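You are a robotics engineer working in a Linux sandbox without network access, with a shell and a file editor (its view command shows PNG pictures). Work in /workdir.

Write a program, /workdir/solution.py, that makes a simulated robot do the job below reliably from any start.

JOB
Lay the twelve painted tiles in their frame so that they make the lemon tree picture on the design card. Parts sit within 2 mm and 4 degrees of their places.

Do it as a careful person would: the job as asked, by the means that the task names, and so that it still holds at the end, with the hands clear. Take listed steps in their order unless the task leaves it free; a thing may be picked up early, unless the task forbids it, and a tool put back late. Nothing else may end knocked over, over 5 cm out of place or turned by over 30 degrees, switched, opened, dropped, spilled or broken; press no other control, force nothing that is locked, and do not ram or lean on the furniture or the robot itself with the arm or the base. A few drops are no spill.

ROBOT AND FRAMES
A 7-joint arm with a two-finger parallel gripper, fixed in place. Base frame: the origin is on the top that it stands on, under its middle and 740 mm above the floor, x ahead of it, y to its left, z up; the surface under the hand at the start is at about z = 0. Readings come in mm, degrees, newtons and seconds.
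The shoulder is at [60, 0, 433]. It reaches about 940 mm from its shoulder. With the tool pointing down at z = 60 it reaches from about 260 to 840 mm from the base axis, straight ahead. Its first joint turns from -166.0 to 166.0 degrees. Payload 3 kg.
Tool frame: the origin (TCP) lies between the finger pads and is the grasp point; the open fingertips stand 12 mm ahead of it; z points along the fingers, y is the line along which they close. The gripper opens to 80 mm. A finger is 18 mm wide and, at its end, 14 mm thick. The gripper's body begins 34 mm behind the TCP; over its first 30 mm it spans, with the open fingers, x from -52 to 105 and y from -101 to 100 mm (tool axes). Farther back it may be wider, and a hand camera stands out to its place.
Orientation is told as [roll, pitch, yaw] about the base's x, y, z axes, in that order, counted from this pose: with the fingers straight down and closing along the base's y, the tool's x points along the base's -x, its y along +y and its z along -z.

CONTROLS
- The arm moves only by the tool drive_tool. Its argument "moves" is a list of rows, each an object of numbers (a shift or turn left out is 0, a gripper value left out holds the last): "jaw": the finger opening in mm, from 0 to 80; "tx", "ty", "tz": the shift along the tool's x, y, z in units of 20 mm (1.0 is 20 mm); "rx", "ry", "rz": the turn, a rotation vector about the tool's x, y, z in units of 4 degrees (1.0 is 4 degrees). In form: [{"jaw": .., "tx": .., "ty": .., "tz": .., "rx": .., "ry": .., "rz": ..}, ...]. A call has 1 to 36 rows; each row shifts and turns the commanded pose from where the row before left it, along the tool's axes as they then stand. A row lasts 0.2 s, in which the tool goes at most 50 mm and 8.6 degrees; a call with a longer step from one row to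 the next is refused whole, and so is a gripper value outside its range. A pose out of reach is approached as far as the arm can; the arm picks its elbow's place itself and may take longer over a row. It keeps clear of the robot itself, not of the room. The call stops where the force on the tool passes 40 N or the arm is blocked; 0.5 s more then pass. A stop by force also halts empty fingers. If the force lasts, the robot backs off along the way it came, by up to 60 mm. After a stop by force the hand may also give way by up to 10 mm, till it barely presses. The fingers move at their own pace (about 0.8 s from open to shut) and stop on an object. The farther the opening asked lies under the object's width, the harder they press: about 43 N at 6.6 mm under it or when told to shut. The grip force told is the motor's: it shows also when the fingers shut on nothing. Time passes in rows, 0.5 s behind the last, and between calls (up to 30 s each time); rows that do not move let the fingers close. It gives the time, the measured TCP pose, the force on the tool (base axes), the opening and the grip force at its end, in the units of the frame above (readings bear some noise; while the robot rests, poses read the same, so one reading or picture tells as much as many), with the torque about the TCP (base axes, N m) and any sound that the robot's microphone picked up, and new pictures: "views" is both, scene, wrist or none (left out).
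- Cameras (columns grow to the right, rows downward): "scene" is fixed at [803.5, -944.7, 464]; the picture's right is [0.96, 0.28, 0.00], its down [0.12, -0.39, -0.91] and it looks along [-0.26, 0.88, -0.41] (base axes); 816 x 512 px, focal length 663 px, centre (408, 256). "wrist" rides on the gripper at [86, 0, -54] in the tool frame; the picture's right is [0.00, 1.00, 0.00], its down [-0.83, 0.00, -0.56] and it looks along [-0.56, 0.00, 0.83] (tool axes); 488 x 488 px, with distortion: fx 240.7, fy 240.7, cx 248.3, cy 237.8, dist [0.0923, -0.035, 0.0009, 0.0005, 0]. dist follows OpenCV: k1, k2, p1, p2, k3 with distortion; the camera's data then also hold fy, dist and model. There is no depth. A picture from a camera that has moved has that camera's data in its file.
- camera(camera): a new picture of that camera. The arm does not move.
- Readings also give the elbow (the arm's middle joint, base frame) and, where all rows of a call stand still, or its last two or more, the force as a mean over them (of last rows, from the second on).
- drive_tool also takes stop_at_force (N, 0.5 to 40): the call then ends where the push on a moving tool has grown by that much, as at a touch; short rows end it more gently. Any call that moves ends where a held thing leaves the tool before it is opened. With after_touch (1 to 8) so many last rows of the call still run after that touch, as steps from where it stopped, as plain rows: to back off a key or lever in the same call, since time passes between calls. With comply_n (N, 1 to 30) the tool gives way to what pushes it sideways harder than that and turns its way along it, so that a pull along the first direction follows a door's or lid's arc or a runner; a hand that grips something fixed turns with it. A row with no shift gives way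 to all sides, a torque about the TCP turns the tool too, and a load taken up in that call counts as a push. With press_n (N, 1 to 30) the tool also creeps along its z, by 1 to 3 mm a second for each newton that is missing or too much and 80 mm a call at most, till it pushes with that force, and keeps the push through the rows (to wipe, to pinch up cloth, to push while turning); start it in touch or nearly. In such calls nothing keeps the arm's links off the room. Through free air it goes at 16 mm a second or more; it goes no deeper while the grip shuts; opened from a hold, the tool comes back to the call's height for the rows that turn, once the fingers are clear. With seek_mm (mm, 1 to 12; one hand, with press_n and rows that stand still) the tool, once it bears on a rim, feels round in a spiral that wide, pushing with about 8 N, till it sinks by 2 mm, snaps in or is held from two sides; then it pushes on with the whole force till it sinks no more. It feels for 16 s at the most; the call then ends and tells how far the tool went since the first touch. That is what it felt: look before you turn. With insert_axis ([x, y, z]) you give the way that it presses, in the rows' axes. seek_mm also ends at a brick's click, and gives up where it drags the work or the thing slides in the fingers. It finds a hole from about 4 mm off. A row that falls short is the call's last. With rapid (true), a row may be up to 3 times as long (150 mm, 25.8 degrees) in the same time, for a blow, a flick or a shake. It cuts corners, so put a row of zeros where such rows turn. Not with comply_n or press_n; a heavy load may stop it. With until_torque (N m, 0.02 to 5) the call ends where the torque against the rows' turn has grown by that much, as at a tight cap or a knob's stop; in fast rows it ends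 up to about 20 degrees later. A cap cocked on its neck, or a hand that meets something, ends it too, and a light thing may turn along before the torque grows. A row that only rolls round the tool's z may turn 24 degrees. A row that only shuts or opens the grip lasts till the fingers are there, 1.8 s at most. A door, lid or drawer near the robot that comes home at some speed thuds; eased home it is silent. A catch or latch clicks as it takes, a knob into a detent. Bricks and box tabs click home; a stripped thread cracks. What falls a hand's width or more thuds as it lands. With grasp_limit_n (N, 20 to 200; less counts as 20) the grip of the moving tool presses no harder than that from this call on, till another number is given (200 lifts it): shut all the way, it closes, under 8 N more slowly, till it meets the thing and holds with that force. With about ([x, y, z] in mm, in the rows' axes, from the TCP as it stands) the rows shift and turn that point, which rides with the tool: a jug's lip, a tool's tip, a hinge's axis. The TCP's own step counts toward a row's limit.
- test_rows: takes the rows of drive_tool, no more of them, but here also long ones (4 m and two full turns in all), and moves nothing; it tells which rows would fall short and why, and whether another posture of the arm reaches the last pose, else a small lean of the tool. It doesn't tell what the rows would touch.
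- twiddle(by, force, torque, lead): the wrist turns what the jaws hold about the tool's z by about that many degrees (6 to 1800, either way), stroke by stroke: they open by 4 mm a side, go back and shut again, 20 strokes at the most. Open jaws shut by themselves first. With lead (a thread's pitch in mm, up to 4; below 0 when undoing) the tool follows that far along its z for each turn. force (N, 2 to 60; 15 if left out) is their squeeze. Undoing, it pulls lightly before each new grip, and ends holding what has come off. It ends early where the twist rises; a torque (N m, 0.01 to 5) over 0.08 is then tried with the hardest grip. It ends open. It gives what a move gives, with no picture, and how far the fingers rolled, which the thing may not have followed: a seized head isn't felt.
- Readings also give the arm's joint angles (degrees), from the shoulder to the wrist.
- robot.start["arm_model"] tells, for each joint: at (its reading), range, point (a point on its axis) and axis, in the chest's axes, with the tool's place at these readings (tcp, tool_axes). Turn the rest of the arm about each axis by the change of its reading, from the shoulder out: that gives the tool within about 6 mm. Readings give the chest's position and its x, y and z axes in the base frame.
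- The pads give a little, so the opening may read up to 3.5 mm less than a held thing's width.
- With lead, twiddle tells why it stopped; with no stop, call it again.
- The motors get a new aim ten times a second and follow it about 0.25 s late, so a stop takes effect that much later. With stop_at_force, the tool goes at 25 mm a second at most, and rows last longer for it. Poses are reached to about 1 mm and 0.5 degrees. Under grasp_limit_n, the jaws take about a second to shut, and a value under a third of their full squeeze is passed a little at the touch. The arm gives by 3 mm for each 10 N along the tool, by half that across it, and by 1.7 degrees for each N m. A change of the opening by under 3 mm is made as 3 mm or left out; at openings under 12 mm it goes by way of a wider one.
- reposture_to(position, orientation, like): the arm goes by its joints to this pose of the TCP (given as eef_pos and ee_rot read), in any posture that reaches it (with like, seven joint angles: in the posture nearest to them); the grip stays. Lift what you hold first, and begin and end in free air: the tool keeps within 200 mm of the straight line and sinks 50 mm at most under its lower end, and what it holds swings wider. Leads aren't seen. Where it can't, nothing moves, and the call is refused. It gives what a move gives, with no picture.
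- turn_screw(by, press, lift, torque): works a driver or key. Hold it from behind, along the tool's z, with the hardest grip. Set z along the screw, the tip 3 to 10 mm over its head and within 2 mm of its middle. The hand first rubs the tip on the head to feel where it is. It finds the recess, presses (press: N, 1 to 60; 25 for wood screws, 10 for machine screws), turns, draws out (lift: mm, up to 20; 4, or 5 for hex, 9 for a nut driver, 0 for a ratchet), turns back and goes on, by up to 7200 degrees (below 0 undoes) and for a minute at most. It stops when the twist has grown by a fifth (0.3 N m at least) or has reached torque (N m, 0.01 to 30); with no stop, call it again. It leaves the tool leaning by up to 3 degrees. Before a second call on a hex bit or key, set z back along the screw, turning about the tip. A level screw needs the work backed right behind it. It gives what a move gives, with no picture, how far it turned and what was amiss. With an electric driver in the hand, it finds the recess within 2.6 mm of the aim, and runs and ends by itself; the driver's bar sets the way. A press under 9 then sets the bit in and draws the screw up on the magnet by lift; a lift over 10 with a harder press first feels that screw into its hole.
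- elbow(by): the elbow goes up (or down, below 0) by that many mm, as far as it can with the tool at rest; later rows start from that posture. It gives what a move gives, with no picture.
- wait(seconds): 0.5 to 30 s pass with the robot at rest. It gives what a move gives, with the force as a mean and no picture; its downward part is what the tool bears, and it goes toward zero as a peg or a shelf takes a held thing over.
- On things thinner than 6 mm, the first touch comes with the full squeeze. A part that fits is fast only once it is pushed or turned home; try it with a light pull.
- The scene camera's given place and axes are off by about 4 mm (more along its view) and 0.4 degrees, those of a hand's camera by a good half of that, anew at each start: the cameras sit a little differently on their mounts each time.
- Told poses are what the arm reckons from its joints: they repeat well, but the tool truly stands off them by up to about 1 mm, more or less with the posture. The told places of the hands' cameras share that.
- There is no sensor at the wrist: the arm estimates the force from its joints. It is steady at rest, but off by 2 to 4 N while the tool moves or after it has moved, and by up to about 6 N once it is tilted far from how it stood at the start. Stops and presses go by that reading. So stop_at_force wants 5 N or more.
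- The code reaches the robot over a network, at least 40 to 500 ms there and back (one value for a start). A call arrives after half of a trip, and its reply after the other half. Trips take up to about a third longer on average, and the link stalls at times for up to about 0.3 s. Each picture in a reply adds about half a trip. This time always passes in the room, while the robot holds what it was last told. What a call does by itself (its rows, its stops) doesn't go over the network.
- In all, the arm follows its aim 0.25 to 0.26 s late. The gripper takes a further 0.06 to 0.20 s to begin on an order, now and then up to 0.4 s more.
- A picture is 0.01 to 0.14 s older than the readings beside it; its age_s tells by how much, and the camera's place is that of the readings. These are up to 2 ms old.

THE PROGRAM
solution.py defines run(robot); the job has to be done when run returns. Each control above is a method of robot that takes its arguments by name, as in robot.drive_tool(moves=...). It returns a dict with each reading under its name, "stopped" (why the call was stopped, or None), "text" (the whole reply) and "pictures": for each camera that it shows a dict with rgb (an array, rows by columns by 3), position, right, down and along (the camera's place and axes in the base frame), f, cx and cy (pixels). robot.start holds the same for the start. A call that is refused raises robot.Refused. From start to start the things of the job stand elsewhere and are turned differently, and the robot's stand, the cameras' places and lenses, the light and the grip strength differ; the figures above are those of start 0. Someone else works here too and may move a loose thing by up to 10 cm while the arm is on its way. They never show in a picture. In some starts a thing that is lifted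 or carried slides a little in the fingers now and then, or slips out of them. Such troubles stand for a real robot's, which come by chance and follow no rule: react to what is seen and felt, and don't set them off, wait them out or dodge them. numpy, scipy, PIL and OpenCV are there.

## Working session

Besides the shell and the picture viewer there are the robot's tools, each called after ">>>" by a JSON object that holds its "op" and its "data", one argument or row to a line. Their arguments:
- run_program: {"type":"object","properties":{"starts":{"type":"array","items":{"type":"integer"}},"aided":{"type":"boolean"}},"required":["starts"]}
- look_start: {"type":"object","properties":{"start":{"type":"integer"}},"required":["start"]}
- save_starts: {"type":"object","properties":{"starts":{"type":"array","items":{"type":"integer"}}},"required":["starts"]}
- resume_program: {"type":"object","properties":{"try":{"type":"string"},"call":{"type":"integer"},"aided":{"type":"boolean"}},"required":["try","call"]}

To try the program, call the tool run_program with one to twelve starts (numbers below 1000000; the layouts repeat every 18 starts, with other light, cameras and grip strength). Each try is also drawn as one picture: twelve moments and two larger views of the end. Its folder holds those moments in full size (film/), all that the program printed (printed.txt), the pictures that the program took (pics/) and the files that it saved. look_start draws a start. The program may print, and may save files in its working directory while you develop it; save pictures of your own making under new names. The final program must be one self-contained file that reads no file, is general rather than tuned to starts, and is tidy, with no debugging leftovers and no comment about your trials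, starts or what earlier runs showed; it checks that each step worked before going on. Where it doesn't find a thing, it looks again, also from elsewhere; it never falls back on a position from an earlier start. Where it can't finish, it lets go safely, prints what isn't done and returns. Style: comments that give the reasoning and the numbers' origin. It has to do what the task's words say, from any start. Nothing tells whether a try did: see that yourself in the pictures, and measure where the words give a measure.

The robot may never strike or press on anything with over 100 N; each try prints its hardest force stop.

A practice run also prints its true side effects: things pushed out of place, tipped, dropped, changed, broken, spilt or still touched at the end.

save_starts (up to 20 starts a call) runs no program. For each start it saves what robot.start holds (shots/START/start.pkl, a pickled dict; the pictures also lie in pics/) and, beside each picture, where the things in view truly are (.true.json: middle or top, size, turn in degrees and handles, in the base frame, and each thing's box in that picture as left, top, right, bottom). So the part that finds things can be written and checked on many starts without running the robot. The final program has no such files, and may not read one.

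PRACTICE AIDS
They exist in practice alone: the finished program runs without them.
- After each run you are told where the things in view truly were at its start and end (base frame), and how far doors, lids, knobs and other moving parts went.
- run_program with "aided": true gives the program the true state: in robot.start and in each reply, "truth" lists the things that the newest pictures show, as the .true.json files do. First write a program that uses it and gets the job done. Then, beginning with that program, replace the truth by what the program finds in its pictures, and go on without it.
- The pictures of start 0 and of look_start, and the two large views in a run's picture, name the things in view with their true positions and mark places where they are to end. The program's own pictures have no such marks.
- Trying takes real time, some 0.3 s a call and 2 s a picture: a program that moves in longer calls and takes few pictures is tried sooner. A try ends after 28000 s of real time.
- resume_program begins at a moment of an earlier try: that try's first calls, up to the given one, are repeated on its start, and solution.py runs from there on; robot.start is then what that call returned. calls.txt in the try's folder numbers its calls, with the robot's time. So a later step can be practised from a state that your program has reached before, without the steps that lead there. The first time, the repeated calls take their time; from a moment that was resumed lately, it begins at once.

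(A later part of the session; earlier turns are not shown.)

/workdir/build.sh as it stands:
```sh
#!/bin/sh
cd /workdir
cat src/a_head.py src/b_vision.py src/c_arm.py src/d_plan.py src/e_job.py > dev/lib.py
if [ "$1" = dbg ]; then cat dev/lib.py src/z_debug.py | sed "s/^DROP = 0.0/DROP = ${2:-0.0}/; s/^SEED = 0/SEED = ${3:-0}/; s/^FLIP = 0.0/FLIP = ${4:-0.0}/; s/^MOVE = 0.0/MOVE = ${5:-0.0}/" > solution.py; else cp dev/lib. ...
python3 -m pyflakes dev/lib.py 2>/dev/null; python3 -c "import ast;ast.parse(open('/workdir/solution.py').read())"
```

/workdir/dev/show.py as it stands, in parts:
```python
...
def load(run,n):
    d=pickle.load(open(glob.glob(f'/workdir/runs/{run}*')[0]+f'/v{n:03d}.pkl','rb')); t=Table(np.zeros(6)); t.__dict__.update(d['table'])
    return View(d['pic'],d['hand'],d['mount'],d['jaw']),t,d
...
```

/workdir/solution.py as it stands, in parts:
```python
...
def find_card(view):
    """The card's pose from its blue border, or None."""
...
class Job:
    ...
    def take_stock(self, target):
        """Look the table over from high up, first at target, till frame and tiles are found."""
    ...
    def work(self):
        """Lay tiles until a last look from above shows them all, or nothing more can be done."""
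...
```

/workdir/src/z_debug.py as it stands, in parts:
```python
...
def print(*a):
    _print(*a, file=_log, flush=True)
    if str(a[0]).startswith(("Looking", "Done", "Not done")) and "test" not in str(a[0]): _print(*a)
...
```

>>> {"op": "run_program", "data": {
  "starts": [50,51,52,53,54,55,56,57,58,59]
}}

```text
start 50: the program ran to its end; ended at 527 s after 260 calls; force stops 0; side effects: none; picture: runs/038_start50/film.png
truly, at the start (base frame, mm): tile frame middle [499.0, 347.0, 10.0], turned -5.0 degrees; painted tile middle [178.0, 7.0, 6.0], turned -33.0 degrees; painted tile middle [778.0, -3.0, 6.0], turned -13.0 degrees; painted tile middle [485.0, 49.0, 6.0], turned 172.0 degrees; painted tile middle [401.0, 158.0, 6.0], turned 87.0 degrees; painted tile middle [280.0, 178.0, 6.0], turned -129.0 degrees; painted tile middle [92.0, 296.0, 6.0], turned -153.0 degrees; painted tile middle [523.0, 172.0, 6.0], turned -134.0 degrees; painted tile middle [730.0, 219.0, 6.0], turned 16.0 degrees; painted tile middle [313.0, 51.0, 7.0], turned 170.0 degrees; painted tile middle [673.0, 100.0, 7.0], turned 72.0 degrees; painted tile middle [272.0, 343.0, 7.0], turned 70.0 degrees; painted tile middle [839.0, 190.0, 7.0], turned -86.0 degrees
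truly, at the end (base frame, mm): tile frame middle [499.0, 347.0, 10.0], turned -5.0 degrees; painted tile middle [581.0, 282.0, 18.0], turned 175.0 degrees; painted tile middle [524.0, 287.0, 18.0], turned 175.0 degrees; painted tile middle [466.0, 291.0, 18.0], turned 176.0 degrees; painted tile middle [408.0, 295.0, 18.0], turned 175.0 degrees; painted tile middle [586.0, 340.0, 18.0], turned 175.0 degrees; painted tile middle [528.0, 345.0, 18.0], turned 175.0 degrees; painted tile middle [470.0, 349.0, 18.0], turned 175.0 degrees; painted tile middle [413.0, 353.0, 18.0], turned 175.0 degrees; painted tile middle [591.0, 397.0, 19.0], turned 176.0 degrees; painted tile middle [533.0, 402.0, 19.0], turned 175.0 degrees; painted tile middle [475.0, 407.0, 19.0], turned 176.0 degrees; painted tile middle [417.0, 412.0, 19.0], turned 175.0 degrees
Done: all twelve tiles lie in the frame as on the card.

start 51: the program ran to its end; ended at 592 s after 314 calls; force stops 0; side effects: none; picture: runs/038_start51/film.png
truly, at the start (base frame, mm): tile frame middle [516.0, -142.0, 10.0], turned -41.0 degrees; painted tile middle [589.0, -402.0, 6.0], turned 148.0 degrees; painted tile middle [260.0, -200.0, 6.0], turned -156.0 degrees; painted tile middle [728.0, -274.0, 6.0], turned -172.0 degrees; painted tile middle [336.0, 8.0, 6.0], turned -156.0 degrees; painted tile middle [421.0, -508.0, 6.0], turned -16.0 degrees; painted tile middle [796.0, -342.0, 6.0], turned 151.0 degrees; painted tile middle [250.0, -89.0, 6.0], turned -58.0 degrees; painted tile middle [221.0, 146.0, 6.0], turned 89.0 degrees; painted tile middle [677.0, -486.0, 7.0], turned 16.0 degrees; painted tile middle [211.0, 24.0, 7.0], turned 29.0 degrees; painted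 tile middle [780.0, -178.0, 7.0], turned -60.0 degrees; painted tile middle [383.0, 136.0, 7.0], turned -162.0 degrees; design card middle [671.0, 49.0, 133.0], turned -45.0 degrees
truly, at the end (base frame, mm): tile frame middle [516.0, -142.0, 10.0], turned -41.0 degrees; painted tile middle [488.0, -41.0, 18.0], turned -40.0 degrees; painted tile middle [532.0, -79.0, 18.0], turned -41.0 degrees; painted tile middle [575.0, -117.0, 18.0], turned -41.0 degrees; painted tile middle [620.0, -155.0, 18.0], turned -41.0 degrees; painted tile middle [450.0, -85.0, 18.0], turned -41.0 degrees; painted tile middle [494.0, -123.0, 18.0], turned -40.0 degrees; painted tile middle [537.0, -161.0, 18.0], turned -41.0 degrees; painted tile middle [582.0, -198.0, 18.0], turned -41.0 degrees; painted tile middle [412.0, -129.0, 19.0], turned -41.0 degrees; painted tile middle [456.0, -167.0, 19.0], turned -40.0 degrees; painted tile middle [500.0, -205.0, 19.0], turned -40.0 degrees; painted tile middle [544.0, -242.0, 19.0], turned -41.0 degrees; design card middle [671.0, 49.0, 133.0], turned -45.0 degrees
Looking again: tile 10 did not come up.
Looking again: a move was stopped.
Done: all twelve tiles lie in the frame as on the card.

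start 52: the program ran to its end; ended at 396 s after 233 calls; force stops 0; side effects: none; picture: runs/038_start52/film.png
truly, at the start (base frame, mm): tile frame middle [467.0, -85.0, 10.0], turned -45.0 degrees; painted tile middle [737.0, -234.0, 6.0], turned 71.0 degrees; painted tile middle [269.0, 165.0, 6.0], turned -79.0 degrees; painted tile middle [415.0, -326.0, 6.0], turned -140.0 degrees; painted tile middle [331.0, 79.0, 6.0], turned 128.0 degrees; painted tile middle [556.0, -284.0, 6.0], turned 173.0 degrees; painted tile middle [651.0, -184.0, 6.0], turned 147.0 degrees; painted tile middle [195.0, -9.0, 6.0], turned 23.0 degrees; painted tile middle [397.0, 240.0, 6.0], turned -70.0 degrees; painted tile middle [675.0, -389.0, 7.0], turned 32.0 degrees; painted tile middle [425.0, 131.0, 7.0], turned 69.0 degrees; painted tile middle [790.0, -129.0, 7.0], turned 59.0 degrees; painted tile middle [356.0, 318.0, 7.0], turned -37.0 degrees; design card middle [667.0, 163.0, 133.0], turned -41.0 degrees
truly, at the end (base frame, mm): tile frame middle [467.0, -85.0, 10.0], turned -45.0 degrees; painted tile middle [446.0, 18.0, 18.0], turned -45.0 degrees; painted tile middle [487.0, -24.0, 18.0], turned -45.0 degrees; painted tile middle [528.0, -64.0, 18.0], turned -45.0 degrees; painted tile middle [569.0, -105.0, 18.0], turned -45.0 degrees; painted tile middle [405.0, -23.0, 18.0], turned -45.0 degrees; painted tile middle [446.0, -64.0, 18.0], turned -45.0 degrees; painted tile middle [488.0, -105.0, 18.0], turned -45.0 degrees; painted tile middle [528.0, -146.0, 18.0], turned -45.0 degrees; painted tile middle [364.0, -64.0, 19.0], turned -45.0 degrees; painted tile middle [405.0, -106.0, 19.0], turned -45.0 degrees; painted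 tile middle [446.0, -146.0, 19.0], turned -45.0 degrees; painted tile middle [487.0, -188.0, 19.0], turned -44.0 degrees; design card middle [667.0, 163.0, 133.0], turned -41.0 degrees
Done: all twelve tiles lie in the frame as on the card.

start 53: the program ran to its end; ended at 438 s after 245 calls; force stops 0; side effects: none; picture: runs/038_start53/film.png
truly, at the start (base frame, mm): tile frame middle [452.0, -113.0, 10.0], turned -131.0 degrees; painted tile middle [671.0, -184.0, 6.0], turned -151.0 degrees; painted tile middle [420.0, 96.0, 6.0], turned -144.0 degrees; painted tile middle [547.0, -321.0, 6.0], turned 33.0 degrees; painted tile middle [297.0, 280.0, 6.0], turned 118.0 degrees; painted tile middle [610.0, -259.0, 6.0], turned 172.0 degrees; painted tile middle [725.0, -297.0, 6.0], turned 75.0 degrees; painted tile middle [210.0, -119.0, 6.0], turned -139.0 degrees; painted tile middle [350.0, 177.0, 6.0], turned -49.0 degrees; painted tile middle [456.0, -392.0, 7.0], turned 0.0 degrees; painted tile middle [333.0, 43.0, 7.0], turned -158.0 degrees; painted tile middle [749.0, -102.0, 7.0], turned 175.0 degrees; painted tile middle [256.0, 92.0, 7.0], turned -18.0 degrees; design card middle [649.0, 153.0, 133.0], turned -35.0 degrees
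truly, at the end (base frame, mm): tile frame middle [452.0, -113.0, 10.0], turned -131.0 degrees; painted tile middle [351.0, -141.0, 18.0], turned 49.0 degrees; painted tile middle [389.0, -97.0, 18.0], turned 49.0 degrees; painted tile middle [426.0, -53.0, 18.0], turned 49.0 degrees; painted tile middle [464.0, -9.0, 18.0], turned 50.0 degrees; painted tile middle [395.0, -179.0, 18.0], turned 50.0 degrees; painted tile middle [432.0, -135.0, 18.0], turned 50.0 degrees; painted tile middle [471.0, -91.0, 18.0], turned 49.0 degrees; painted tile middle [508.0, -47.0, 18.0], turned 49.0 degrees; painted tile middle [439.0, -217.0, 19.0], turned 50.0 degrees; painted tile middle [477.0, -173.0, 19.0], turned 50.0 degrees; painted tile middle [514.0, -129.0, 19.0], turned 49.0 degrees; painted tile middle [552.0, -85.0, 19.0], turned 50.0 degrees; design card middle [649.0, 153.0, 133.0], turned -35.0 degrees
Done: all twelve tiles lie in the frame as on the card.

start 54: the program ran to its end; ended at 516 s after 296 calls; force stops 0; side effects: none; picture: runs/038_start54/film.png
truly, at the start (base frame, mm): tile frame middle [534.0, -112.0, 10.0], turned 46.0 degrees; painted tile middle [809.0, -359.0, 6.0], turned 31.0 degrees; painted tile middle [260.0, -29.0, 6.0], turned -82.0 degrees; painted tile middle [839.0, -259.0, 6.0], turned 136.0 degrees; painted tile middle [536.0, 153.0, 6.0], turned -55.0 degrees; painted tile middle [584.0, -339.0, 6.0], turned 32.0 degrees; painted tile middle [671.0, -369.0, 6.0], turned -134.0 degrees; painted tile middle [339.0, -91.0, 6.0], turned 50.0 degrees; painted tile middle [291.0, 140.0, 6.0], turned 22.0 degrees; painted tile middle [739.0, -211.0, 7.0], turned 89.0 degrees; painted tile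 middle [386.0, 29.0, 7.0], turned -78.0 degrees; painted tile middle [500.0, -427.0, 7.0], turned -124.0 degrees; painted tile middle [412.0, 132.0, 7.0], turned 131.0 degrees
truly, at the end (base frame, mm): tile frame middle [534.0, -112.0, 10.0], turned 46.0 degrees; painted tile middle [432.0, -135.0, 18.0], turned 46.0 degrees; painted tile middle [472.0, -93.0, 18.0], turned 46.0 degrees; painted tile middle [513.0, -51.0, 18.0], turned 47.0 degrees; painted tile middle [552.0, -9.0, 18.0], turned 46.0 degrees; painted tile middle [475.0, -175.0, 18.0], turned 46.0 degrees; painted tile middle [514.0, -133.0, 18.0], turned 47.0 degrees; painted tile middle [554.0, -91.0, 18.0], turned 47.0 degrees; painted tile middle [594.0, -49.0, 18.0], turned 47.0 degrees; painted tile middle [517.0, -215.0, 19.0], turned 47.0 degrees; painted tile middle [556.0, -173.0, 19.0], turned 46.0 degrees; painted tile middle [597.0, -131.0, 19.0], turned 47.0 degrees; painted tile middle [636.0, -89.0, 19.0], turned 47.0 degrees; design card middle [763.0, 46.0, 133.0], turned -41.0 degrees
Done: all twelve tiles lie in the frame as on the card.

start 55: the program ran to its end; ended at 414 s after 242 calls; force stops 0; side effects: none; picture: runs/038_start55/film.png
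truly, at the start (base frame, mm): tile frame middle [348.0, -305.0, 10.0], turned 4.0 degrees; painted tile middle [546.0, -278.0, 6.0], turned -12.0 degrees; painted tile middle [325.0, -605.0, 6.0], turned -112.0 degrees; painted tile middle [722.0, -369.0, 6.0], turned -177.0 degrees; painted tile middle [6.0, -312.0, 6.0], turned 162.0 degrees; painted tile middle [643.0, -475.0, 6.0], turned -19.0 degrees; painted tile middle [594.0, -159.0, 6.0], turned 99.0 degrees; painted tile middle [375.0, -522.0, 6.0], turned -82.0 degrees; painted tile middle [84.0, -176.0, 6.0], turned 29.0 degrees; painted tile middle [706.0, -144.0, 7.0], turned 48.0 degrees; painted tile middle [141.0, -298.0, 7.0], turned 32.0 degrees; painted tile middle [513.0, -518.0, 7.0], turned -86.0 degrees; painted tile middle [-2.0, -401.0, 7.0], turned -77.0 degrees; design card middle [342.0, -48.0, 133.0], turned 4.0 degrees
truly, at the end (base frame, mm): tile frame middle [348.0, -305.0, 10.0], turned 4.0 degrees; painted tile middle [258.0, -253.0, 18.0], turned 5.0 degrees; painted tile middle [314.0, -249.0, 18.0], turned 4.0 degrees; painted tile middle [372.0, -244.0, 18.0], turned 4.0 degrees; painted tile middle [430.0, -240.0, 18.0], turned 4.0 degrees; painted tile middle [262.0, -311.0, 18.0], turned 5.0 degrees; painted tile middle [319.0, -307.0, 18.0], turned 4.0 degrees; painted tile middle [377.0, -302.0, 18.0], turned 4.0 degrees; painted tile middle [435.0, -298.0, 18.0], turned 5.0 degrees; painted tile middle [266.0, -369.0, 19.0], turned 5.0 degrees; painted tile middle [324.0, -365.0, 19.0], turned 4.0 degrees; painted tile middle [382.0, -361.0, 19.0], turned 4.0 degrees; painted tile middle [439.0, -356.0, 19.0], turned 5.0 degrees; design card middle [342.0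, -48.0, 133.0], turned 4.0 degrees
Done: all twelve tiles lie in the frame as on the card.

start 56: the program ran to its end; ended at 592 s after 313 calls; force stops 3, the hardest at 62 N; side effects: none; picture: runs/038_start56/film.png
truly, at the start (base frame, mm): tile frame middle [446.0, 214.0, 10.0], turned 77.0 degrees; painted tile middle [725.0, 407.0, 6.0], turned 111.0 degrees; painted tile middle [37.0, 317.0, 6.0], turned 141.0 degrees; painted tile middle [728.0, -1.0, 6.0], turned 110.0 degrees; painted tile middle [245.0, 220.0, 6.0], turned 176.0 degrees; painted tile middle [692.0, 200.0, 6.0], turned 54.0 degrees; painted tile middle [693.0, 507.0, 6.0], turned -149.0 degrees; painted tile middle [254.0, 128.0, 6.0], turned 107.0 degrees; painted tile middle [210.0, 367.0, 6.0], turned 173.0 degrees; painted tile middle [679.0, 314.0, 7.0], turned -41.0 degrees; painted tile middle [169.0, 469.0, 7.0], turned -103.0 degrees; painted tile middle [693.0, 103.0, 7.0], turned 40.0 degrees; painted tile middle [142.0, 263.0, 7.0], turned 134.0 degrees; design card middle [419.0, 557.0, 133.0], turned -1.0 degrees
truly, at the end (base frame, mm): tile frame middle [446.0, 214.0, 10.0], turned 77.0 degrees; painted tile middle [371.0, 142.0, 18.0], turned 77.0 degrees; painted tile middle [383.0, 198.0, 18.0], turned 78.0 degrees; painted tile middle [396.0, 255.0, 18.0], turned 78.0 degrees; painted tile middle [409.0, 311.0, 18.0], turned 77.0 degrees; painted tile middle [427.0, 128.0, 18.0], turned 77.0 degrees; painted tile middle [440.0, 185.0, 18.0], turned 77.0 degrees; painted tile middle [452.0, 242.0, 18.0], turned 78.0 degrees; painted tile middle [466.0, 299.0, 18.0], turned 77.0 degrees; painted tile middle [484.0, 116.0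, 19.0], turned 77.0 degrees; painted tile middle [496.0, 173.0, 19.0], turned 77.0 degrees; painted tile middle [509.0, 229.0, 19.0], turned 77.0 degrees; painted tile middle [522.0, 286.0, 19.0], turned 77.0 degrees; design card middle [419.0, 557.0, 133.0], turned -1.0 degrees
Looking again: tile 11 has tipped in the fingers.
Looking again: tile 6 did not come up.
Done: all twelve tiles lie in the frame as on the card.

start 57: the program ran to its end; ended at 414 s after 236 calls; force stops 1, the hardest at 40 N; side effects: none; picture: runs/038_start57/film.png
truly, at the start (base frame, mm): tile frame middle [479.0, -51.0, 10.0], turned -53.0 degrees; painted tile middle [760.0, -192.0, 6.0], turned -56.0 degrees; painted tile middle [275.0, -144.0, 6.0], turned -52.0 degrees; painted tile middle [853.0, -222.0, 6.0], turned -134.0 degrees; painted tile middle [192.0, 2.0, 6.0], turned 13.0 degrees; painted tile middle [648.0, -370.0, 6.0], turned -150.0 degrees; painted tile middle [635.0, -226.0, 6.0], turned -163.0 degrees; painted tile middle [404.0, -265.0, 6.0], turned -52.0 degrees; painted tile middle [266.0, 280.0, 6.0], turned -130.0 degrees; painted tile middle [520.0, -440.0, 7.0], turned 35.0 degrees; painted tile middle [290.0, 154.0, 7.0], turned 109.0 degrees; painted tile middle [536.0, -279.0, 7.0], turned -87.0 degrees; painted tile middle [399.0, 197.0, 7.0], turned -99.0 degrees
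truly, at the end (base frame, mm): tile frame middle [480.0, -52.0, 10.0], turned -53.0 degrees; painted tile middle [474.0, 53.0, 18.0], turned -53.0 degrees; painted tile middle [508.0, 6.0, 18.0], turned -53.0 degrees; painted tile middle [543.0, -40.0, 18.0], turned -54.0 degrees; painted tile middle [578.0, -87.0, 18.0], turned -53.0 degrees; painted tile middle [428.0, 18.0, 18.0], turned -54.0 degrees; painted tile middle [463.0, -28.0, 18.0], turned -53.0 degrees; painted tile middle [497.0, -75.0, 18.0], turned -53.0 degrees; painted tile middle [531.0, -121.0, 18.0], turned -52.0 degrees; painted tile middle [381.0, -16.0, 19.0], turned -53.0 degrees; painted tile middle [416.0, -63.0, 19.0], turned -53.0 degrees; painted tile middle [451.0, -109.0, 19.0], turned -53.0 degrees; painted tile middle [485.0, -156.0, 19.0], turned -53.0 degrees; design card middle [718.0, 92.0, 133.0], turned -50.0 degrees
Done: all twelve tiles lie in the frame as on the card.

start 58: the program ran to its end; ended at 610 s after 391 calls; force stops 1, the hardest at 40 N; side effects: none; picture: runs/038_start58/film.png
truly, at the start (base frame, mm): tile frame middle [524.0, 131.0, 10.0], turned -136.0 degrees; painted tile middle [328.0, -244.0, 6.0], turned 9.0 degrees; painted tile middle [649.0, 328.0, 6.0], turned 33.0 degrees; painted tile middle [475.0, -116.0, 6.0], turned 21.0 degrees; painted tile middle [682.0, 254.0, 6.0], turned 141.0 degrees; painted tile middle [399.0, -34.0, 6.0], turned -156.0 degrees; painted tile middle [271.0, -111.0, 6.0], turned -137.0 degrees; painted tile middle [495.0, 353.0, 6.0], turned 145.0 degrees; painted tile middle [831.0, 275.0, 6.0], turned 62.0 degrees; painted tile middle [272.0, 254.0, 7.0], turned 150.0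 degrees; painted tile middle [745.0, 191.0, 7.0], turned -174.0 degrees; painted tile middle [427.0, 254.0, 7.0], turned -62.0 degrees; painted tile middle [691.0, 466.0, 7.0], turned -122.0 degrees; design card middle [732.0, -101.0, 133.0], turned -134.0 degrees
truly, at the end (base frame, mm): tile frame middle [524.0, 131.0, 10.0], turned -136.0 degrees; painted tile middle [627.0, 149.0, 18.0], turned -136.0 degrees; painted tile middle [585.0, 108.0, 18.0], turned -136.0 degrees; painted tile middle [543.0, 69.0, 18.0], turned -136.0 degrees; painted tile middle [501.0, 29.0, 18.0], turned -136.0 degrees; painted tile middle [586.0, 191.0, 18.0], turned -136.0 degrees; painted tile middle [545.0, 151.0, 18.0], turned -136.0 degrees; painted tile middle [503.0, 111.0, 18.0], turned -136.0 degrees; painted tile middle [461.0, 70.0, 18.0], turned -136.0 degrees; painted tile middle [546.0, 232.0, 19.0], turned -136.0 degrees; painted tile middle [504.0, 193.0, 19.0], turned -137.0 degrees; painted tile middle [462.0, 153.0, 19.0], turned -137.0 degrees; painted tile middle [421.0, 113.0, 19.0], turned -137.0 degrees; design card middle [732.0, -101.0, 133.0], turned -134.0 degrees
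Looking again: a move was stopped.
Looking again: a move was stopped.
Looking again: tile 8 did not come up.
Looking again: a move was stopped.
Looking again: the fingers did not come down on tile 6.
Looking again: the fingers did not come down on tile 6.
Looking again: the fingers did not come down on tile 6.
Done: all twelve tiles lie in the frame as on the card.

start 59: the program ran to its end; ended at 592 s after 339 calls; force stops 0; side effects: none; picture: runs/038_start59/film.png
truly, at the start (base frame, mm): tile frame middle [527.0, -98.0, 10.0], turned -48.0 degrees; painted tile middle [778.0, -378.0, 6.0], turned -178.0 degrees; painted tile middle [291.0, -197.0, 6.0], turned -104.0 degrees; painted tile middle [803.0, -215.0, 6.0], turned 105.0 degrees; painted tile middle [309.0, 268.0, 6.0], turned 38.0 degrees; painted tile middle [621.0, -496.0, 6.0], turned -46.0 degrees; painted tile middle [691.0, -245.0, 6.0], turned 164.0 degrees; painted tile middle [376.0, 18.0, 6.0], turned 48.0 degrees; painted tile middle [465.0, 204.0, 6.0], turned -46.0 degrees; painted tile middle [580.0, -368.0, 7.0], turned -90.0 degrees; painted tile middle [411.0, 144.0, 7.0], turned -150.0 degrees; painted tile middle [438.0, -315.0, 7.0], turned 127.0 degrees; painted tile middle [267.0, 2.0, 7.0], turned -44.0 degrees
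truly, at the end (base frame, mm): tile frame middle [527.0, -98.0, 10.0], turned -48.0 degrees; painted tile middle [513.0, 6.0, 18.0], turned -49.0 degrees; painted tile middle [551.0, -38.0, 18.0], turned -49.0 degrees; painted tile middle [590.0, -81.0, 18.0], turned -48.0 degrees; painted tile middle [628.0, -125.0, 18.0], turned -48.0 degrees; painted tile middle [469.0, -33.0, 18.0], turned -48.0 degrees; painted tile middle [507.0, -76.0, 18.0], turned -49.0 degrees; painted tile middle [546.0, -119.0, 18.0], turned -48.0 degrees; painted tile middle [585.0, -163.0, 18.0], turned -48.0 degrees; painted tile middle [426.0, -71.0, 19.0], turned -49.0 degrees; painted tile middle [464.0, -115.0, 19.0], turned -48.0 degrees; painted tile middle [502.0, -158.0, 19.0], turned -48.0 degrees; painted tile middle [541.0, -201.0, 19.0], turned -48.0 degrees; design card middle [705.0, 104.0, 133.0], turned -52.0 degrees
Looking again: a move was stopped.
Done: all twelve tiles lie in the frame as on the card.
```

```bash
cd /workdir; cat > dev/chk.py <<'E'
import numpy as np,sys
def chk(name,frame,tiles):
    t=np.array(tiles,float).reshape(12,4); out=[]
    for flip in (0,180):
        a=np.radians(frame[2]+flip); R=np.array([[np.cos(a),-np.sin(a)],[np.sin(a),np.cos(a)]])
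        want=np.array([R@((i%4-1.5)*58,(1-i//4)*58)+frame[:2] for i in range(12)])
        out.append((np.linalg.norm(t[:,:2]-want,axis=1).max().round(1),np.abs((t[:,3]-frame[2]-flip+180)%360-180).max(),flip))
    print(name,'worst mm, deg, half turn:',*min(out),'z',t[:,2].min(),t[:,2].max())
for l in sys.stdin:
    v=list(map(float,l.split()))
    if v: chk(int(v[0]),np.array(v[1:4]),v[4:])
E
python3 dev/chk.py <<'E'
50 499 347 -5 581 282 18 175 524 287 18 175 466 291 18 176 408 295 18 175 586 340 18 175 528 345 18 175 470 349 18 175 413 353 18 175 591 397 19 176 533 402 19 175 475 407 19 176 417 412 19 175
51 516 -142 -41 488 -41 18 -40 532 -79 18 -41 575 -117 18 -41 620 -155 18 -41 450 -85 18 -41 494 -123 18 -40 537 -161 18 -41 582 -198 18 -41 412 -129 19 -41 456 -167 19 -40 500 -205 19 -40 544 -242 19 -41
52 467 -85 -45 446 18 18 -45 487 -24 18 -45 528 -64 18 -45 569 -105 18 -45 405 -23 18 -45 446 -64 18 -45 488 -105 18 -45 528 -146 18 -45 364 -64 19 -45 405 -106 19 -45 446 -146 19 -45 487 -188 19 -44
53 452 -113 -131 351 -141 18 49 389 -97 18 49 426 -53 18 49 464 -9 18 50 395 -179 18 50 432 -135 18 50 471 -91 18 49 508 -47 18 49 439 -217 19 50 477 -173 19 50 514 -129 19 49 552 -85 19 50
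54 534 -112 46 432 -135 18 46 472 -93 18 46 513 -51 18 47 552 -9 18 46 475 -175 18 46 514 -133 18 47 554 -91 18 47 594 -49 18 47 517 -215 19 47 556 -173 19 46 597 -131 19 47 636 -89 19 47
55 348 -305 4 258 -253 18 5 314 -249 18 4 372 -244 18 4 430 -240 18 4 262 -311 18 5 319 -307 18 4 377 -302 18 4 435 -298 18 5 266 -369 19 5 324 -365 19 4 382 -361 19 4 439 -356 19 5
56 446 214 77 371 142 18 77 383 198 18 78 396 255 18 78 409 311 18 77 427 128 18 77 440 185 18 77 452 242 18 78 466 299 18 77 484 116 19 77 496 173 19 77 509 229 19 77 522 286 19 77
57 480 -52 -53 474 53 18 -53 508 6 18 -53 543 -40 18 -54 578 -87 18 -53 428 18 18 -54 463 -28 18 -53 497 -75 18 -53 531 -121 18 -52 381 -16 19 -53 416 -63 19 -53 451 -109 19 -53 485 -156 19 -53
58 524 131 -136 627 149 18 -136 585 108 18 -136 543 69 18 -136 501 29 18 -136 586 191 18 -136 545 151 18 -136 503 111 18 -136 461 70 18 -136 546 232 19 -136 504 193 19 -137 462 153 19 -137 421 113 19 -137
59 527 -98 -48 513 6 18 -49 551 -38 18 -49 590 -81 18 -48 628 -125 18 -48 469 -33 18 -48 507 -76 18 -49 546 -119 18 -48 585 -163 18 -48 426 -71 19 -49 464 -115 19 -48 502 -158 19 -48 541 -201 19 -48
E
```

```text
50 worst mm, deg, half turn: 1.9 1.0 180 z 18.0 19.0
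51 worst mm, deg, half turn: 1.1 1.0 0 z 18.0 19.0
52 worst mm, deg, half turn: 0.7 1.0 0 z 18.0 19.0
53 worst mm, deg, half turn: 1.3 1.0 180 z 18.0 19.0
54 worst mm, deg, half turn: 1.7 1.0 0 z 18.0 19.0
55 worst mm, deg, half turn: 1.4 1.0 0 z 18.0 19.0
56 worst mm, deg, half turn: 1.4 1.0 0 z 18.0 19.0
57 worst mm, deg, half turn: 1.5 1.0 0 z 18.0 19.0
58 worst mm, deg, half turn: 1.4 1.0 0 z 18.0 19.0
59 worst mm, deg, half turn: 1.4 1.0 0 z 18.0 19.0
```

View /workdir/runs/038_start53/film.png

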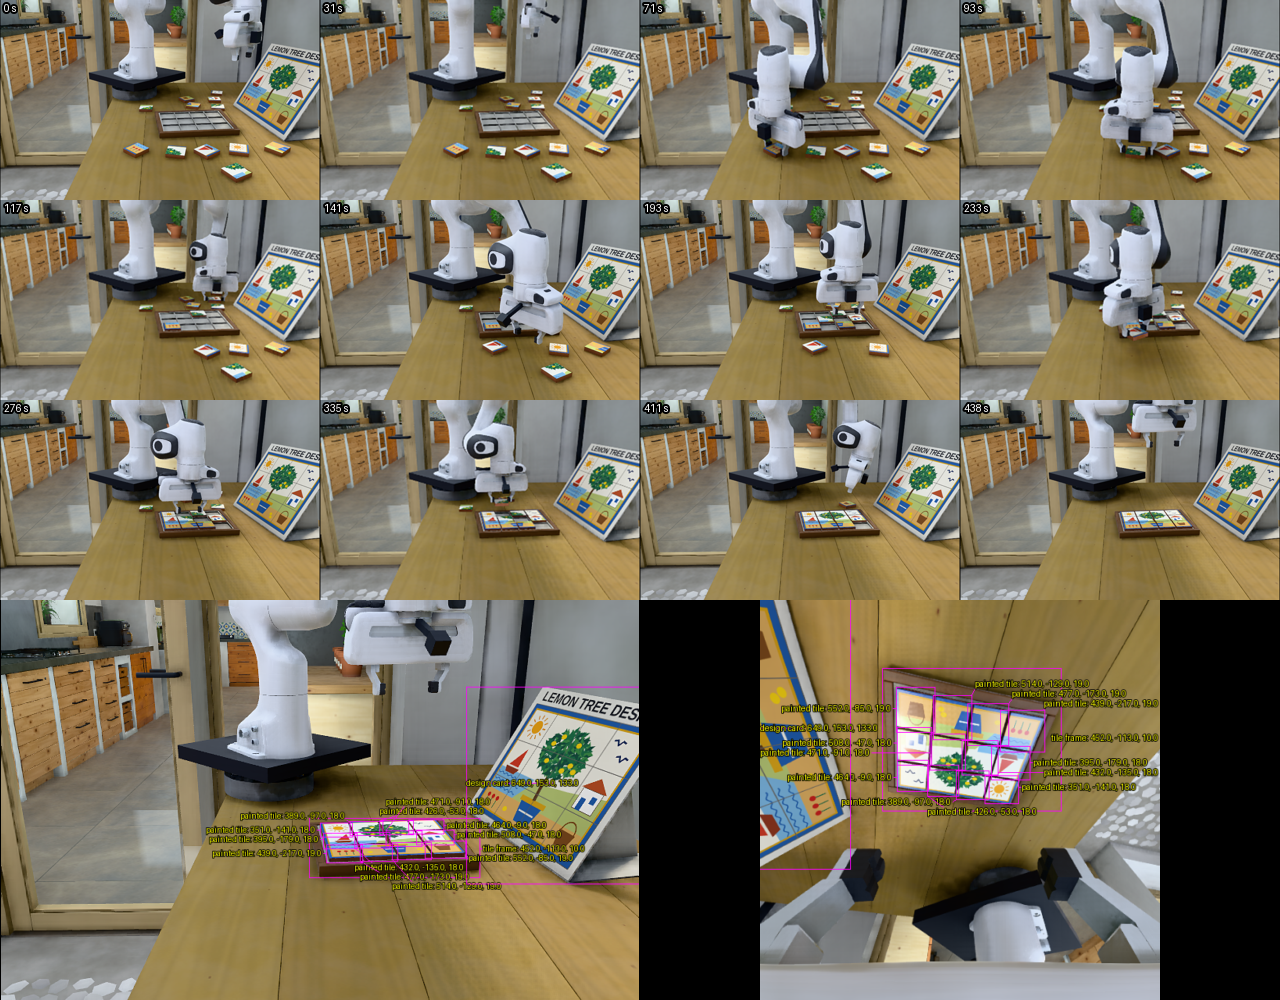

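```bash
cd /workdir/runs/038_start58; ls pics | grep wrist.png | tr '\n' ' ' | cut -c1-1500; echo; cat printed.txt; sed -n 1,3p calls.txt
```

```text
000_wrist.png 003_wrist.png 007_wrist.png 012_wrist.png 016_wrist.png 027_wrist.png 031_wrist.png 035_wrist.png 038_wrist.png 050_wrist.png 059_wrist.png 065_wrist.png 069_wrist.png 078_wrist.png 084_wrist.png 088_wrist.png 097_wrist.png 103_wrist.png 107_wrist.png 115_wrist.png 121_wrist.png 125_wrist.png 133_wrist.png 139_wrist.png 143_wrist.png 151_wrist.png 157_wrist.png 161_wrist.png 172_wrist.png 176_wrist.png 179_wrist.png 187_wrist.png 193_wrist.png 197_wrist.png 205_wrist.png 210_wrist.png 214_wrist.png 225_wrist.png 228_wrist.png 232_wrist.png 241_wrist.png 244_wrist.png 253_wrist.png 257_wrist.png 264_wrist.png 270_wrist.png 280_wrist.png 289_wrist.png 293_wrist.png 296_wrist.png 303_wrist.png 309_wrist.png 319_wrist.png 329_wrist.png 332_wrist.png 336_wrist.png 345_wrist.png 354_wrist.png 363_wrist.png 366_wrist.png 380_wrist.png 387_wrist.png 392_wrist.png 402_wrist.png 409_wrist.png 414_wrist.png 418_wrist.png 421_wrist.png 424_wrist.png 

Looking again: a move was stopped.
Looking again: a move was stopped.
Looking again: tile 8 did not come up.
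Looking again: a move was stopped.
Looking again: the fingers did not come down on tile 6.
Looking again: the fingers did not come down on tile 6.
Looking again: the fingers did not come down on tile 6.
Done: all twelve tiles lie in the frame as on the card.
1 0.5 s test_rows
2 3.1 s drive_tool
3 3.9 s drive_tool
```

View /workdir/runs/038_start58/film.png

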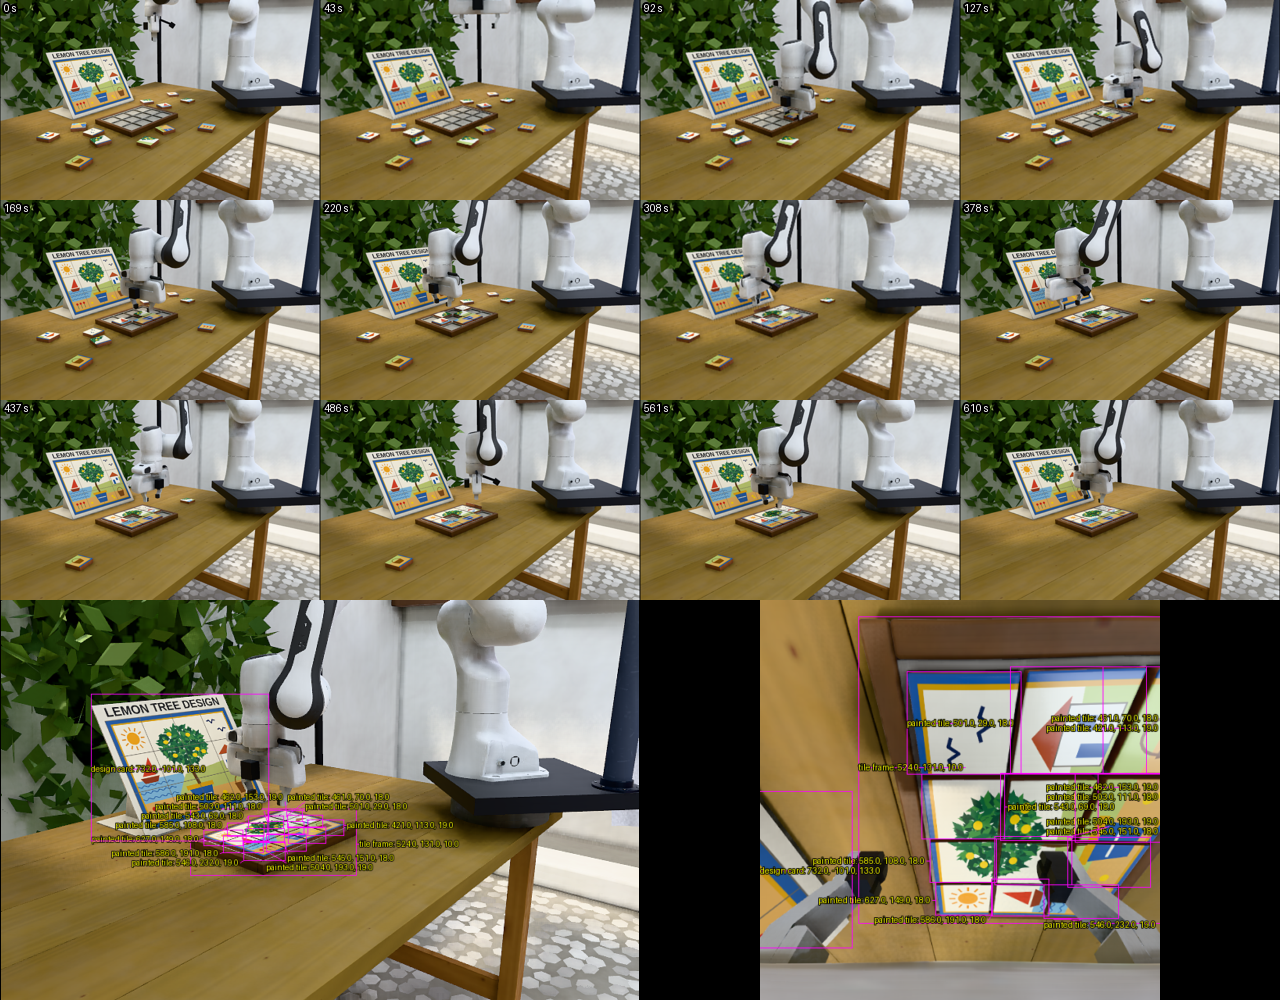

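```bash
cd /workdir/runs/038_start58; python3 - <<'E'
from PIL import Image, ImageDraw
import json
ns=[319,329,332,336,345,354,363,366,380,387,392,402,409,414,418,421]
W=Image.new('RGB',(4*366,4*330))
for i,n in enumerate(ns):
    im=Image.open(f'pics/{n:03d}_wrist.png').crop((0,0,488,440)).resize((366,330)); ImageDraw.Draw(im).text((4,4),str(n),fill='white'); W.paste(im,(i%4*366,i//4*330))
    print(n,[round(x) for x in json.load(open(f'pics/{n:03d}_wrist.json'))['position']])
W.save('/workdir/dev/t.png')
E
```

```text
319 [294, -48, 121]
329 [444, 81, 201]
332 [388, 44, 134]
336 [373, 101, 353]
345 [295, -14, 353]
354 [295, -13, 353]
363 [294, -12, 353]
366 [387, -78, 123]
380 [361, -72, 121]
387 [519, 128, 120]
392 [483, 93, 137]
402 [597, 407, 121]
409 [395, 90, 120]
414 [358, 55, 137]
418 [402, 60, 353]
421 [482, 34, 202]
```

View /workdir/dev/t.png

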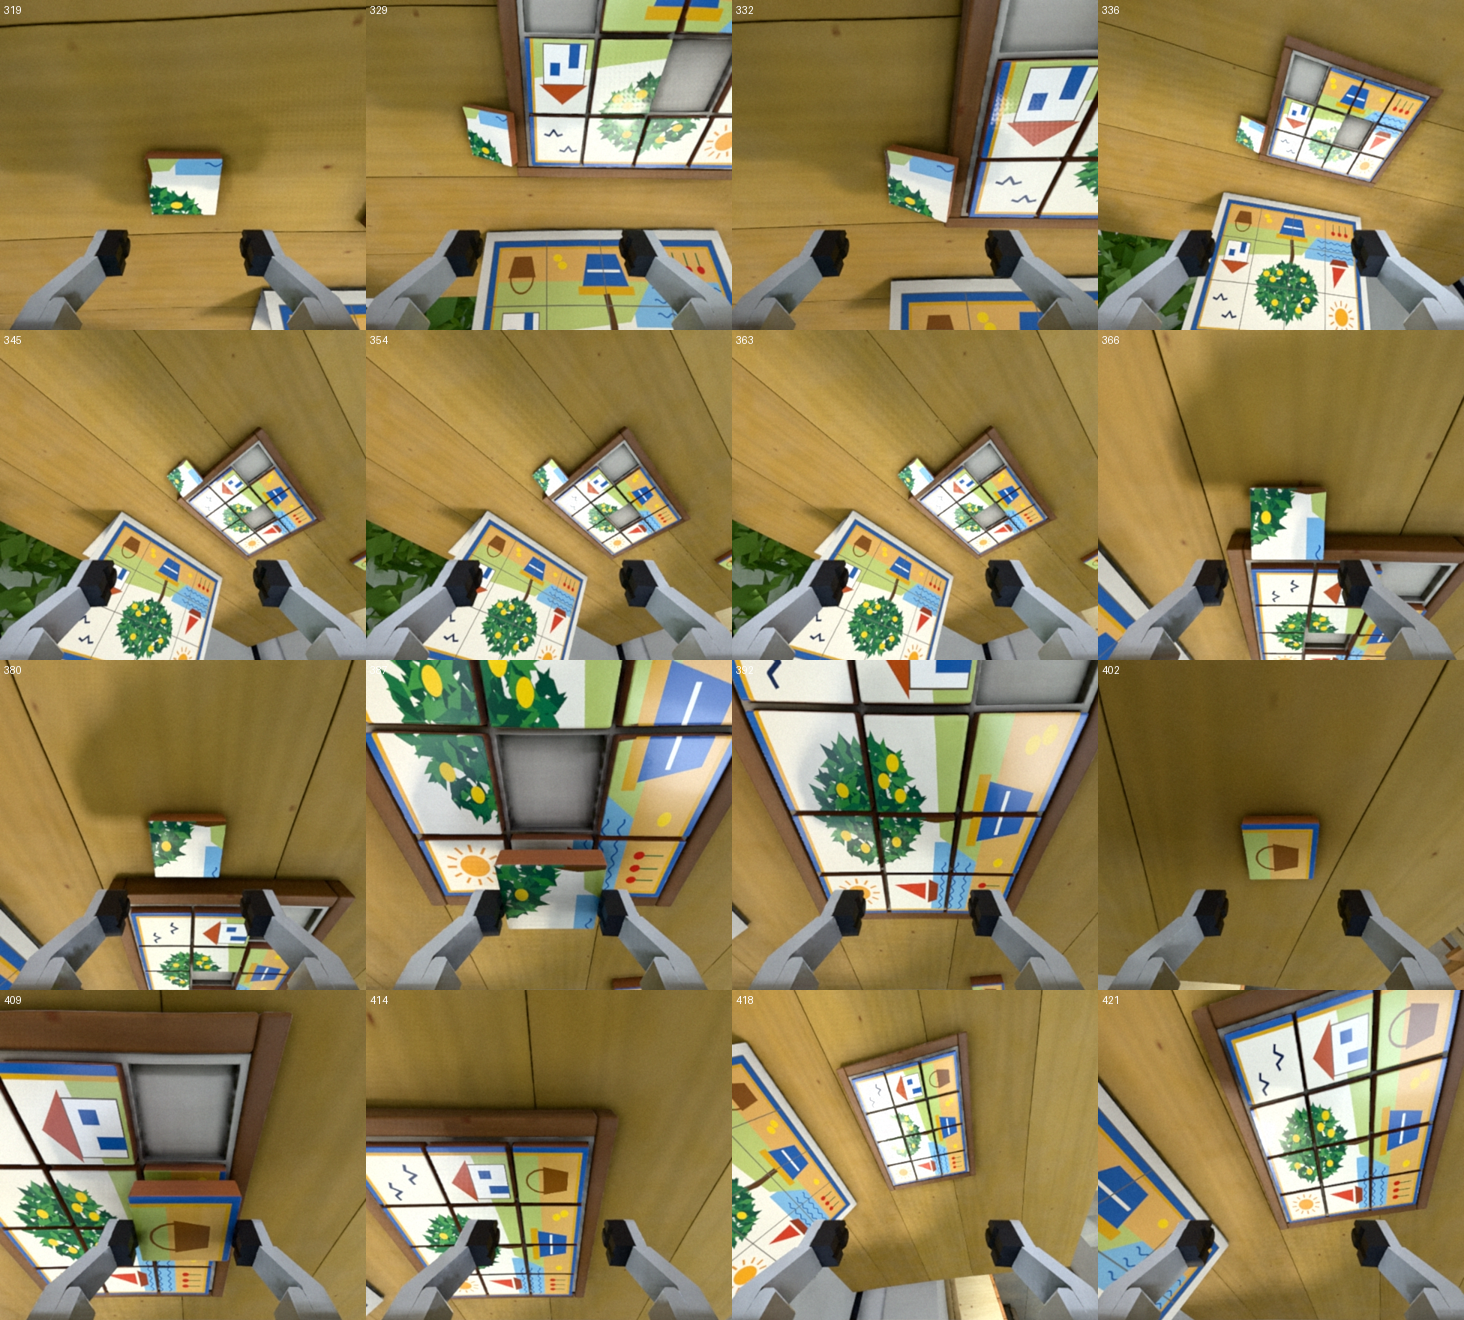

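```bash
cd /workdir; cp solution.py dev/final_038.py; ./build.sh dbg
```

```text
(no output)
```

>>> {"op": "run_program", "data": {
  "starts": [58]
}}

```text
start 58: the program ran to its end; ended at 485 s after 296 calls; force stops 0; side effects: none; picture: runs/039_start58/film.png
truly, at the start (base frame, mm): tile frame middle [524.0, 131.0, 10.0], turned -136.0 degrees; painted tile middle [328.0, -244.0, 6.0], turned 9.0 degrees; painted tile middle [649.0, 328.0, 6.0], turned 33.0 degrees; painted tile middle [475.0, -116.0, 6.0], turned 21.0 degrees; painted tile middle [682.0, 254.0, 6.0], turned 141.0 degrees; painted tile middle [399.0, -34.0, 6.0], turned -156.0 degrees; painted tile middle [271.0, -111.0, 6.0], turned -137.0 degrees; painted tile middle [495.0, 353.0, 6.0], turned 145.0 degrees; painted tile middle [831.0, 275.0, 6.0], turned 62.0 degrees; painted tile middle [272.0, 254.0, 7.0], turned 150.0 degrees; painted tile middle [745.0, 191.0, 7.0], turned -174.0 degrees; painted tile middle [427.0, 254.0, 7.0], turned -62.0 degrees; painted tile middle [691.0, 466.0, 7.0], turned -122.0 degrees; design card middle [732.0, -101.0, 133.0], turned -134.0 degrees
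truly, at the end (base frame, mm): tile frame middle [524.0, 131.0, 10.0], turned -136.0 degrees; painted tile middle [626.0, 149.0, 18.0], turned -136.0 degrees; painted tile middle [584.0, 109.0, 18.0], turned -136.0 degrees; painted tile middle [542.0, 69.0, 18.0], turned -136.0 degrees; painted tile middle [501.0, 29.0, 18.0], turned -137.0 degrees; painted tile middle [587.0, 191.0, 18.0], turned -136.0 degrees; painted tile middle [544.0, 151.0, 18.0], turned -136.0 degrees; painted tile middle [502.0, 111.0, 18.0], turned -137.0 degrees; painted tile middle [461.0, 71.0, 18.0], turned -136.0 degrees; painted tile middle [546.0, 233.0, 19.0], turned -136.0 degrees; painted tile middle [504.0, 192.0, 19.0], turned -136.0 degrees; painted tile middle [463.0, 153.0, 19.0], turned -136.0 degrees; painted tile middle [420.0, 113.0, 19.0], turned -136.0 degrees; design card middle [732.0, -101.0, 133.0], turned -134.0 degrees
Looking again: a move was stopped.
Done: all twelve tiles lie in the frame as on the card.
```

```bash
cd /workdir; sed -n '300,322p' runs/038_start58/calls.txt | tr '\n' ';'; echo; cat > dev/resume_tail2.py <<'E'

def run(robot):
    import glob
    sc = robot.camera(camera="scene")["pictures"]["scene"]
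    robot.start["pictures"] = dict(scene=sc, wrist=robot.camera(camera="wrist")["pictures"]["wrist"])
    best = pickle.load(open(sorted(glob.glob("/workdir/runs/039_start58/v*.pkl"))[-1], "rb"))
    job = Job(robot)
    job.table.__dict__.update(best["table"]); job.arm.mount = best["mount"]; job.calibrated = True
    job.table.laid -= {5, 11}
    job.card_in_scene = find_card(job.scene)
    job.take_stock(job.table.frame)
    job.work()
    print("Done" if len(job.table.laid) == 12 else "Not done", job.table.laid)
E
./build.sh dbg; cat dev/resume_tail2.py >> solution.py; cat runs/038_start58/pics/336_wrist.json | head -c 600
```

```text
300 473.1 s camera;301 473.3 s test_rows;302 475.4 s drive_tool;303 476.2 s drive_tool;304 477.4 s test_rows;305 479.6 s drive_tool;306 484.2 s drive_tool;307 485.3 s drive_tool;308 486.3 s drive_tool;309 486.3 s camera;310 486.6 s test_rows;311 488.8 s drive_tool;312 489.5 s drive_tool;313 491.7 s test_rows;314 493.8 s drive_tool;315 498.3 s drive_tool;316 499.4 s drive_tool;317 500.4 s drive_tool;318 500.4 s camera;319 500.7 s test_rows;320 502.9 s drive_tool;321 503.7 s drive_tool;322 505.4 s test_rows;
{"position": [372.6, 101.1, 353.0], "right": [0.5016, 0.8652, 0.0007], "down": [0.7166, -0.4158, 0.5598], "along": [0.4846, -0.2803, -0.8286], "f": 240.7, "cx": 248.3, "cy": 237.8, "fy": 240.7, "dist": [0.0923, -0.035, 0.0009, 0.0005, 0], "model": "radial", "age_s": 0.037}
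```

>>> {"op": "resume_program", "data": {
  "try": "038_start58",
  "call": 303
}}

```text
start 58: the program ran to its end; ended at 835 s after 225 calls; force stops 2, the hardest at 353 N; side effects: none; picture: runs/040_start58/film.png
truly, at the start (base frame, mm): tile frame middle [524.0, 131.0, 10.0], turned -136.0 degrees; painted tile middle [328.0, -244.0, 6.0], turned 9.0 degrees; painted tile middle [649.0, 328.0, 6.0], turned 33.0 degrees; painted tile middle [475.0, -116.0, 6.0], turned 21.0 degrees; painted tile middle [682.0, 254.0, 6.0], turned 141.0 degrees; painted tile middle [399.0, -34.0, 6.0], turned -156.0 degrees; painted tile middle [271.0, -111.0, 6.0], turned -137.0 degrees; painted tile middle [495.0, 353.0, 6.0], turned 145.0 degrees; painted tile middle [831.0, 275.0, 6.0], turned 62.0 degrees; painted tile middle [272.0, 254.0, 7.0], turned 150.0 degrees; painted tile middle [745.0, 191.0, 7.0], turned -174.0 degrees; painted tile middle [427.0, 254.0, 7.0], turned -62.0 degrees; painted tile middle [691.0, 466.0, 7.0], turned -122.0 degrees; design card middle [732.0, -101.0, 133.0], turned -134.0 degrees
truly, at the end (base frame, mm): tile frame middle [512.0, 122.0, 10.0], turned -138.0 degrees; painted tile middle [615.0, 136.0, 18.0], turned -139.0 degrees; painted tile middle [572.0, 98.0, 18.0], turned -138.0 degrees; painted tile middle [528.0, 60.0, 18.0], turned -139.0 degrees; painted tile middle [485.0, 22.0, 18.0], turned -138.0 degrees; painted tile middle [576.0, 180.0, 18.0], turned -138.0 degrees; painted tile middle [534.0, 141.0, 18.0], turned -138.0 degrees; painted tile middle [491.0, 103.0, 18.0], turned -139.0 degrees; painted tile middle [447.0, 64.0, 18.0], turned -139.0 degrees; painted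 tile middle [538.0, 223.0, 19.0], turned -138.0 degrees; painted tile middle [496.0, 185.0, 19.0], turned -138.0 degrees; painted tile middle [452.0, 146.0, 19.0], turned -139.0 degrees; painted tile middle [408.0, 108.0, 19.0], turned -139.0 degrees; design card middle [732.0, -101.0, 133.0], turned -134.0 degrees
Looking again: a move was stopped.
Looking again: a move was stopped.
Done {1, 2, 4, 5, 6, 0, 8, 9, 10, 3, 7, 11}
```

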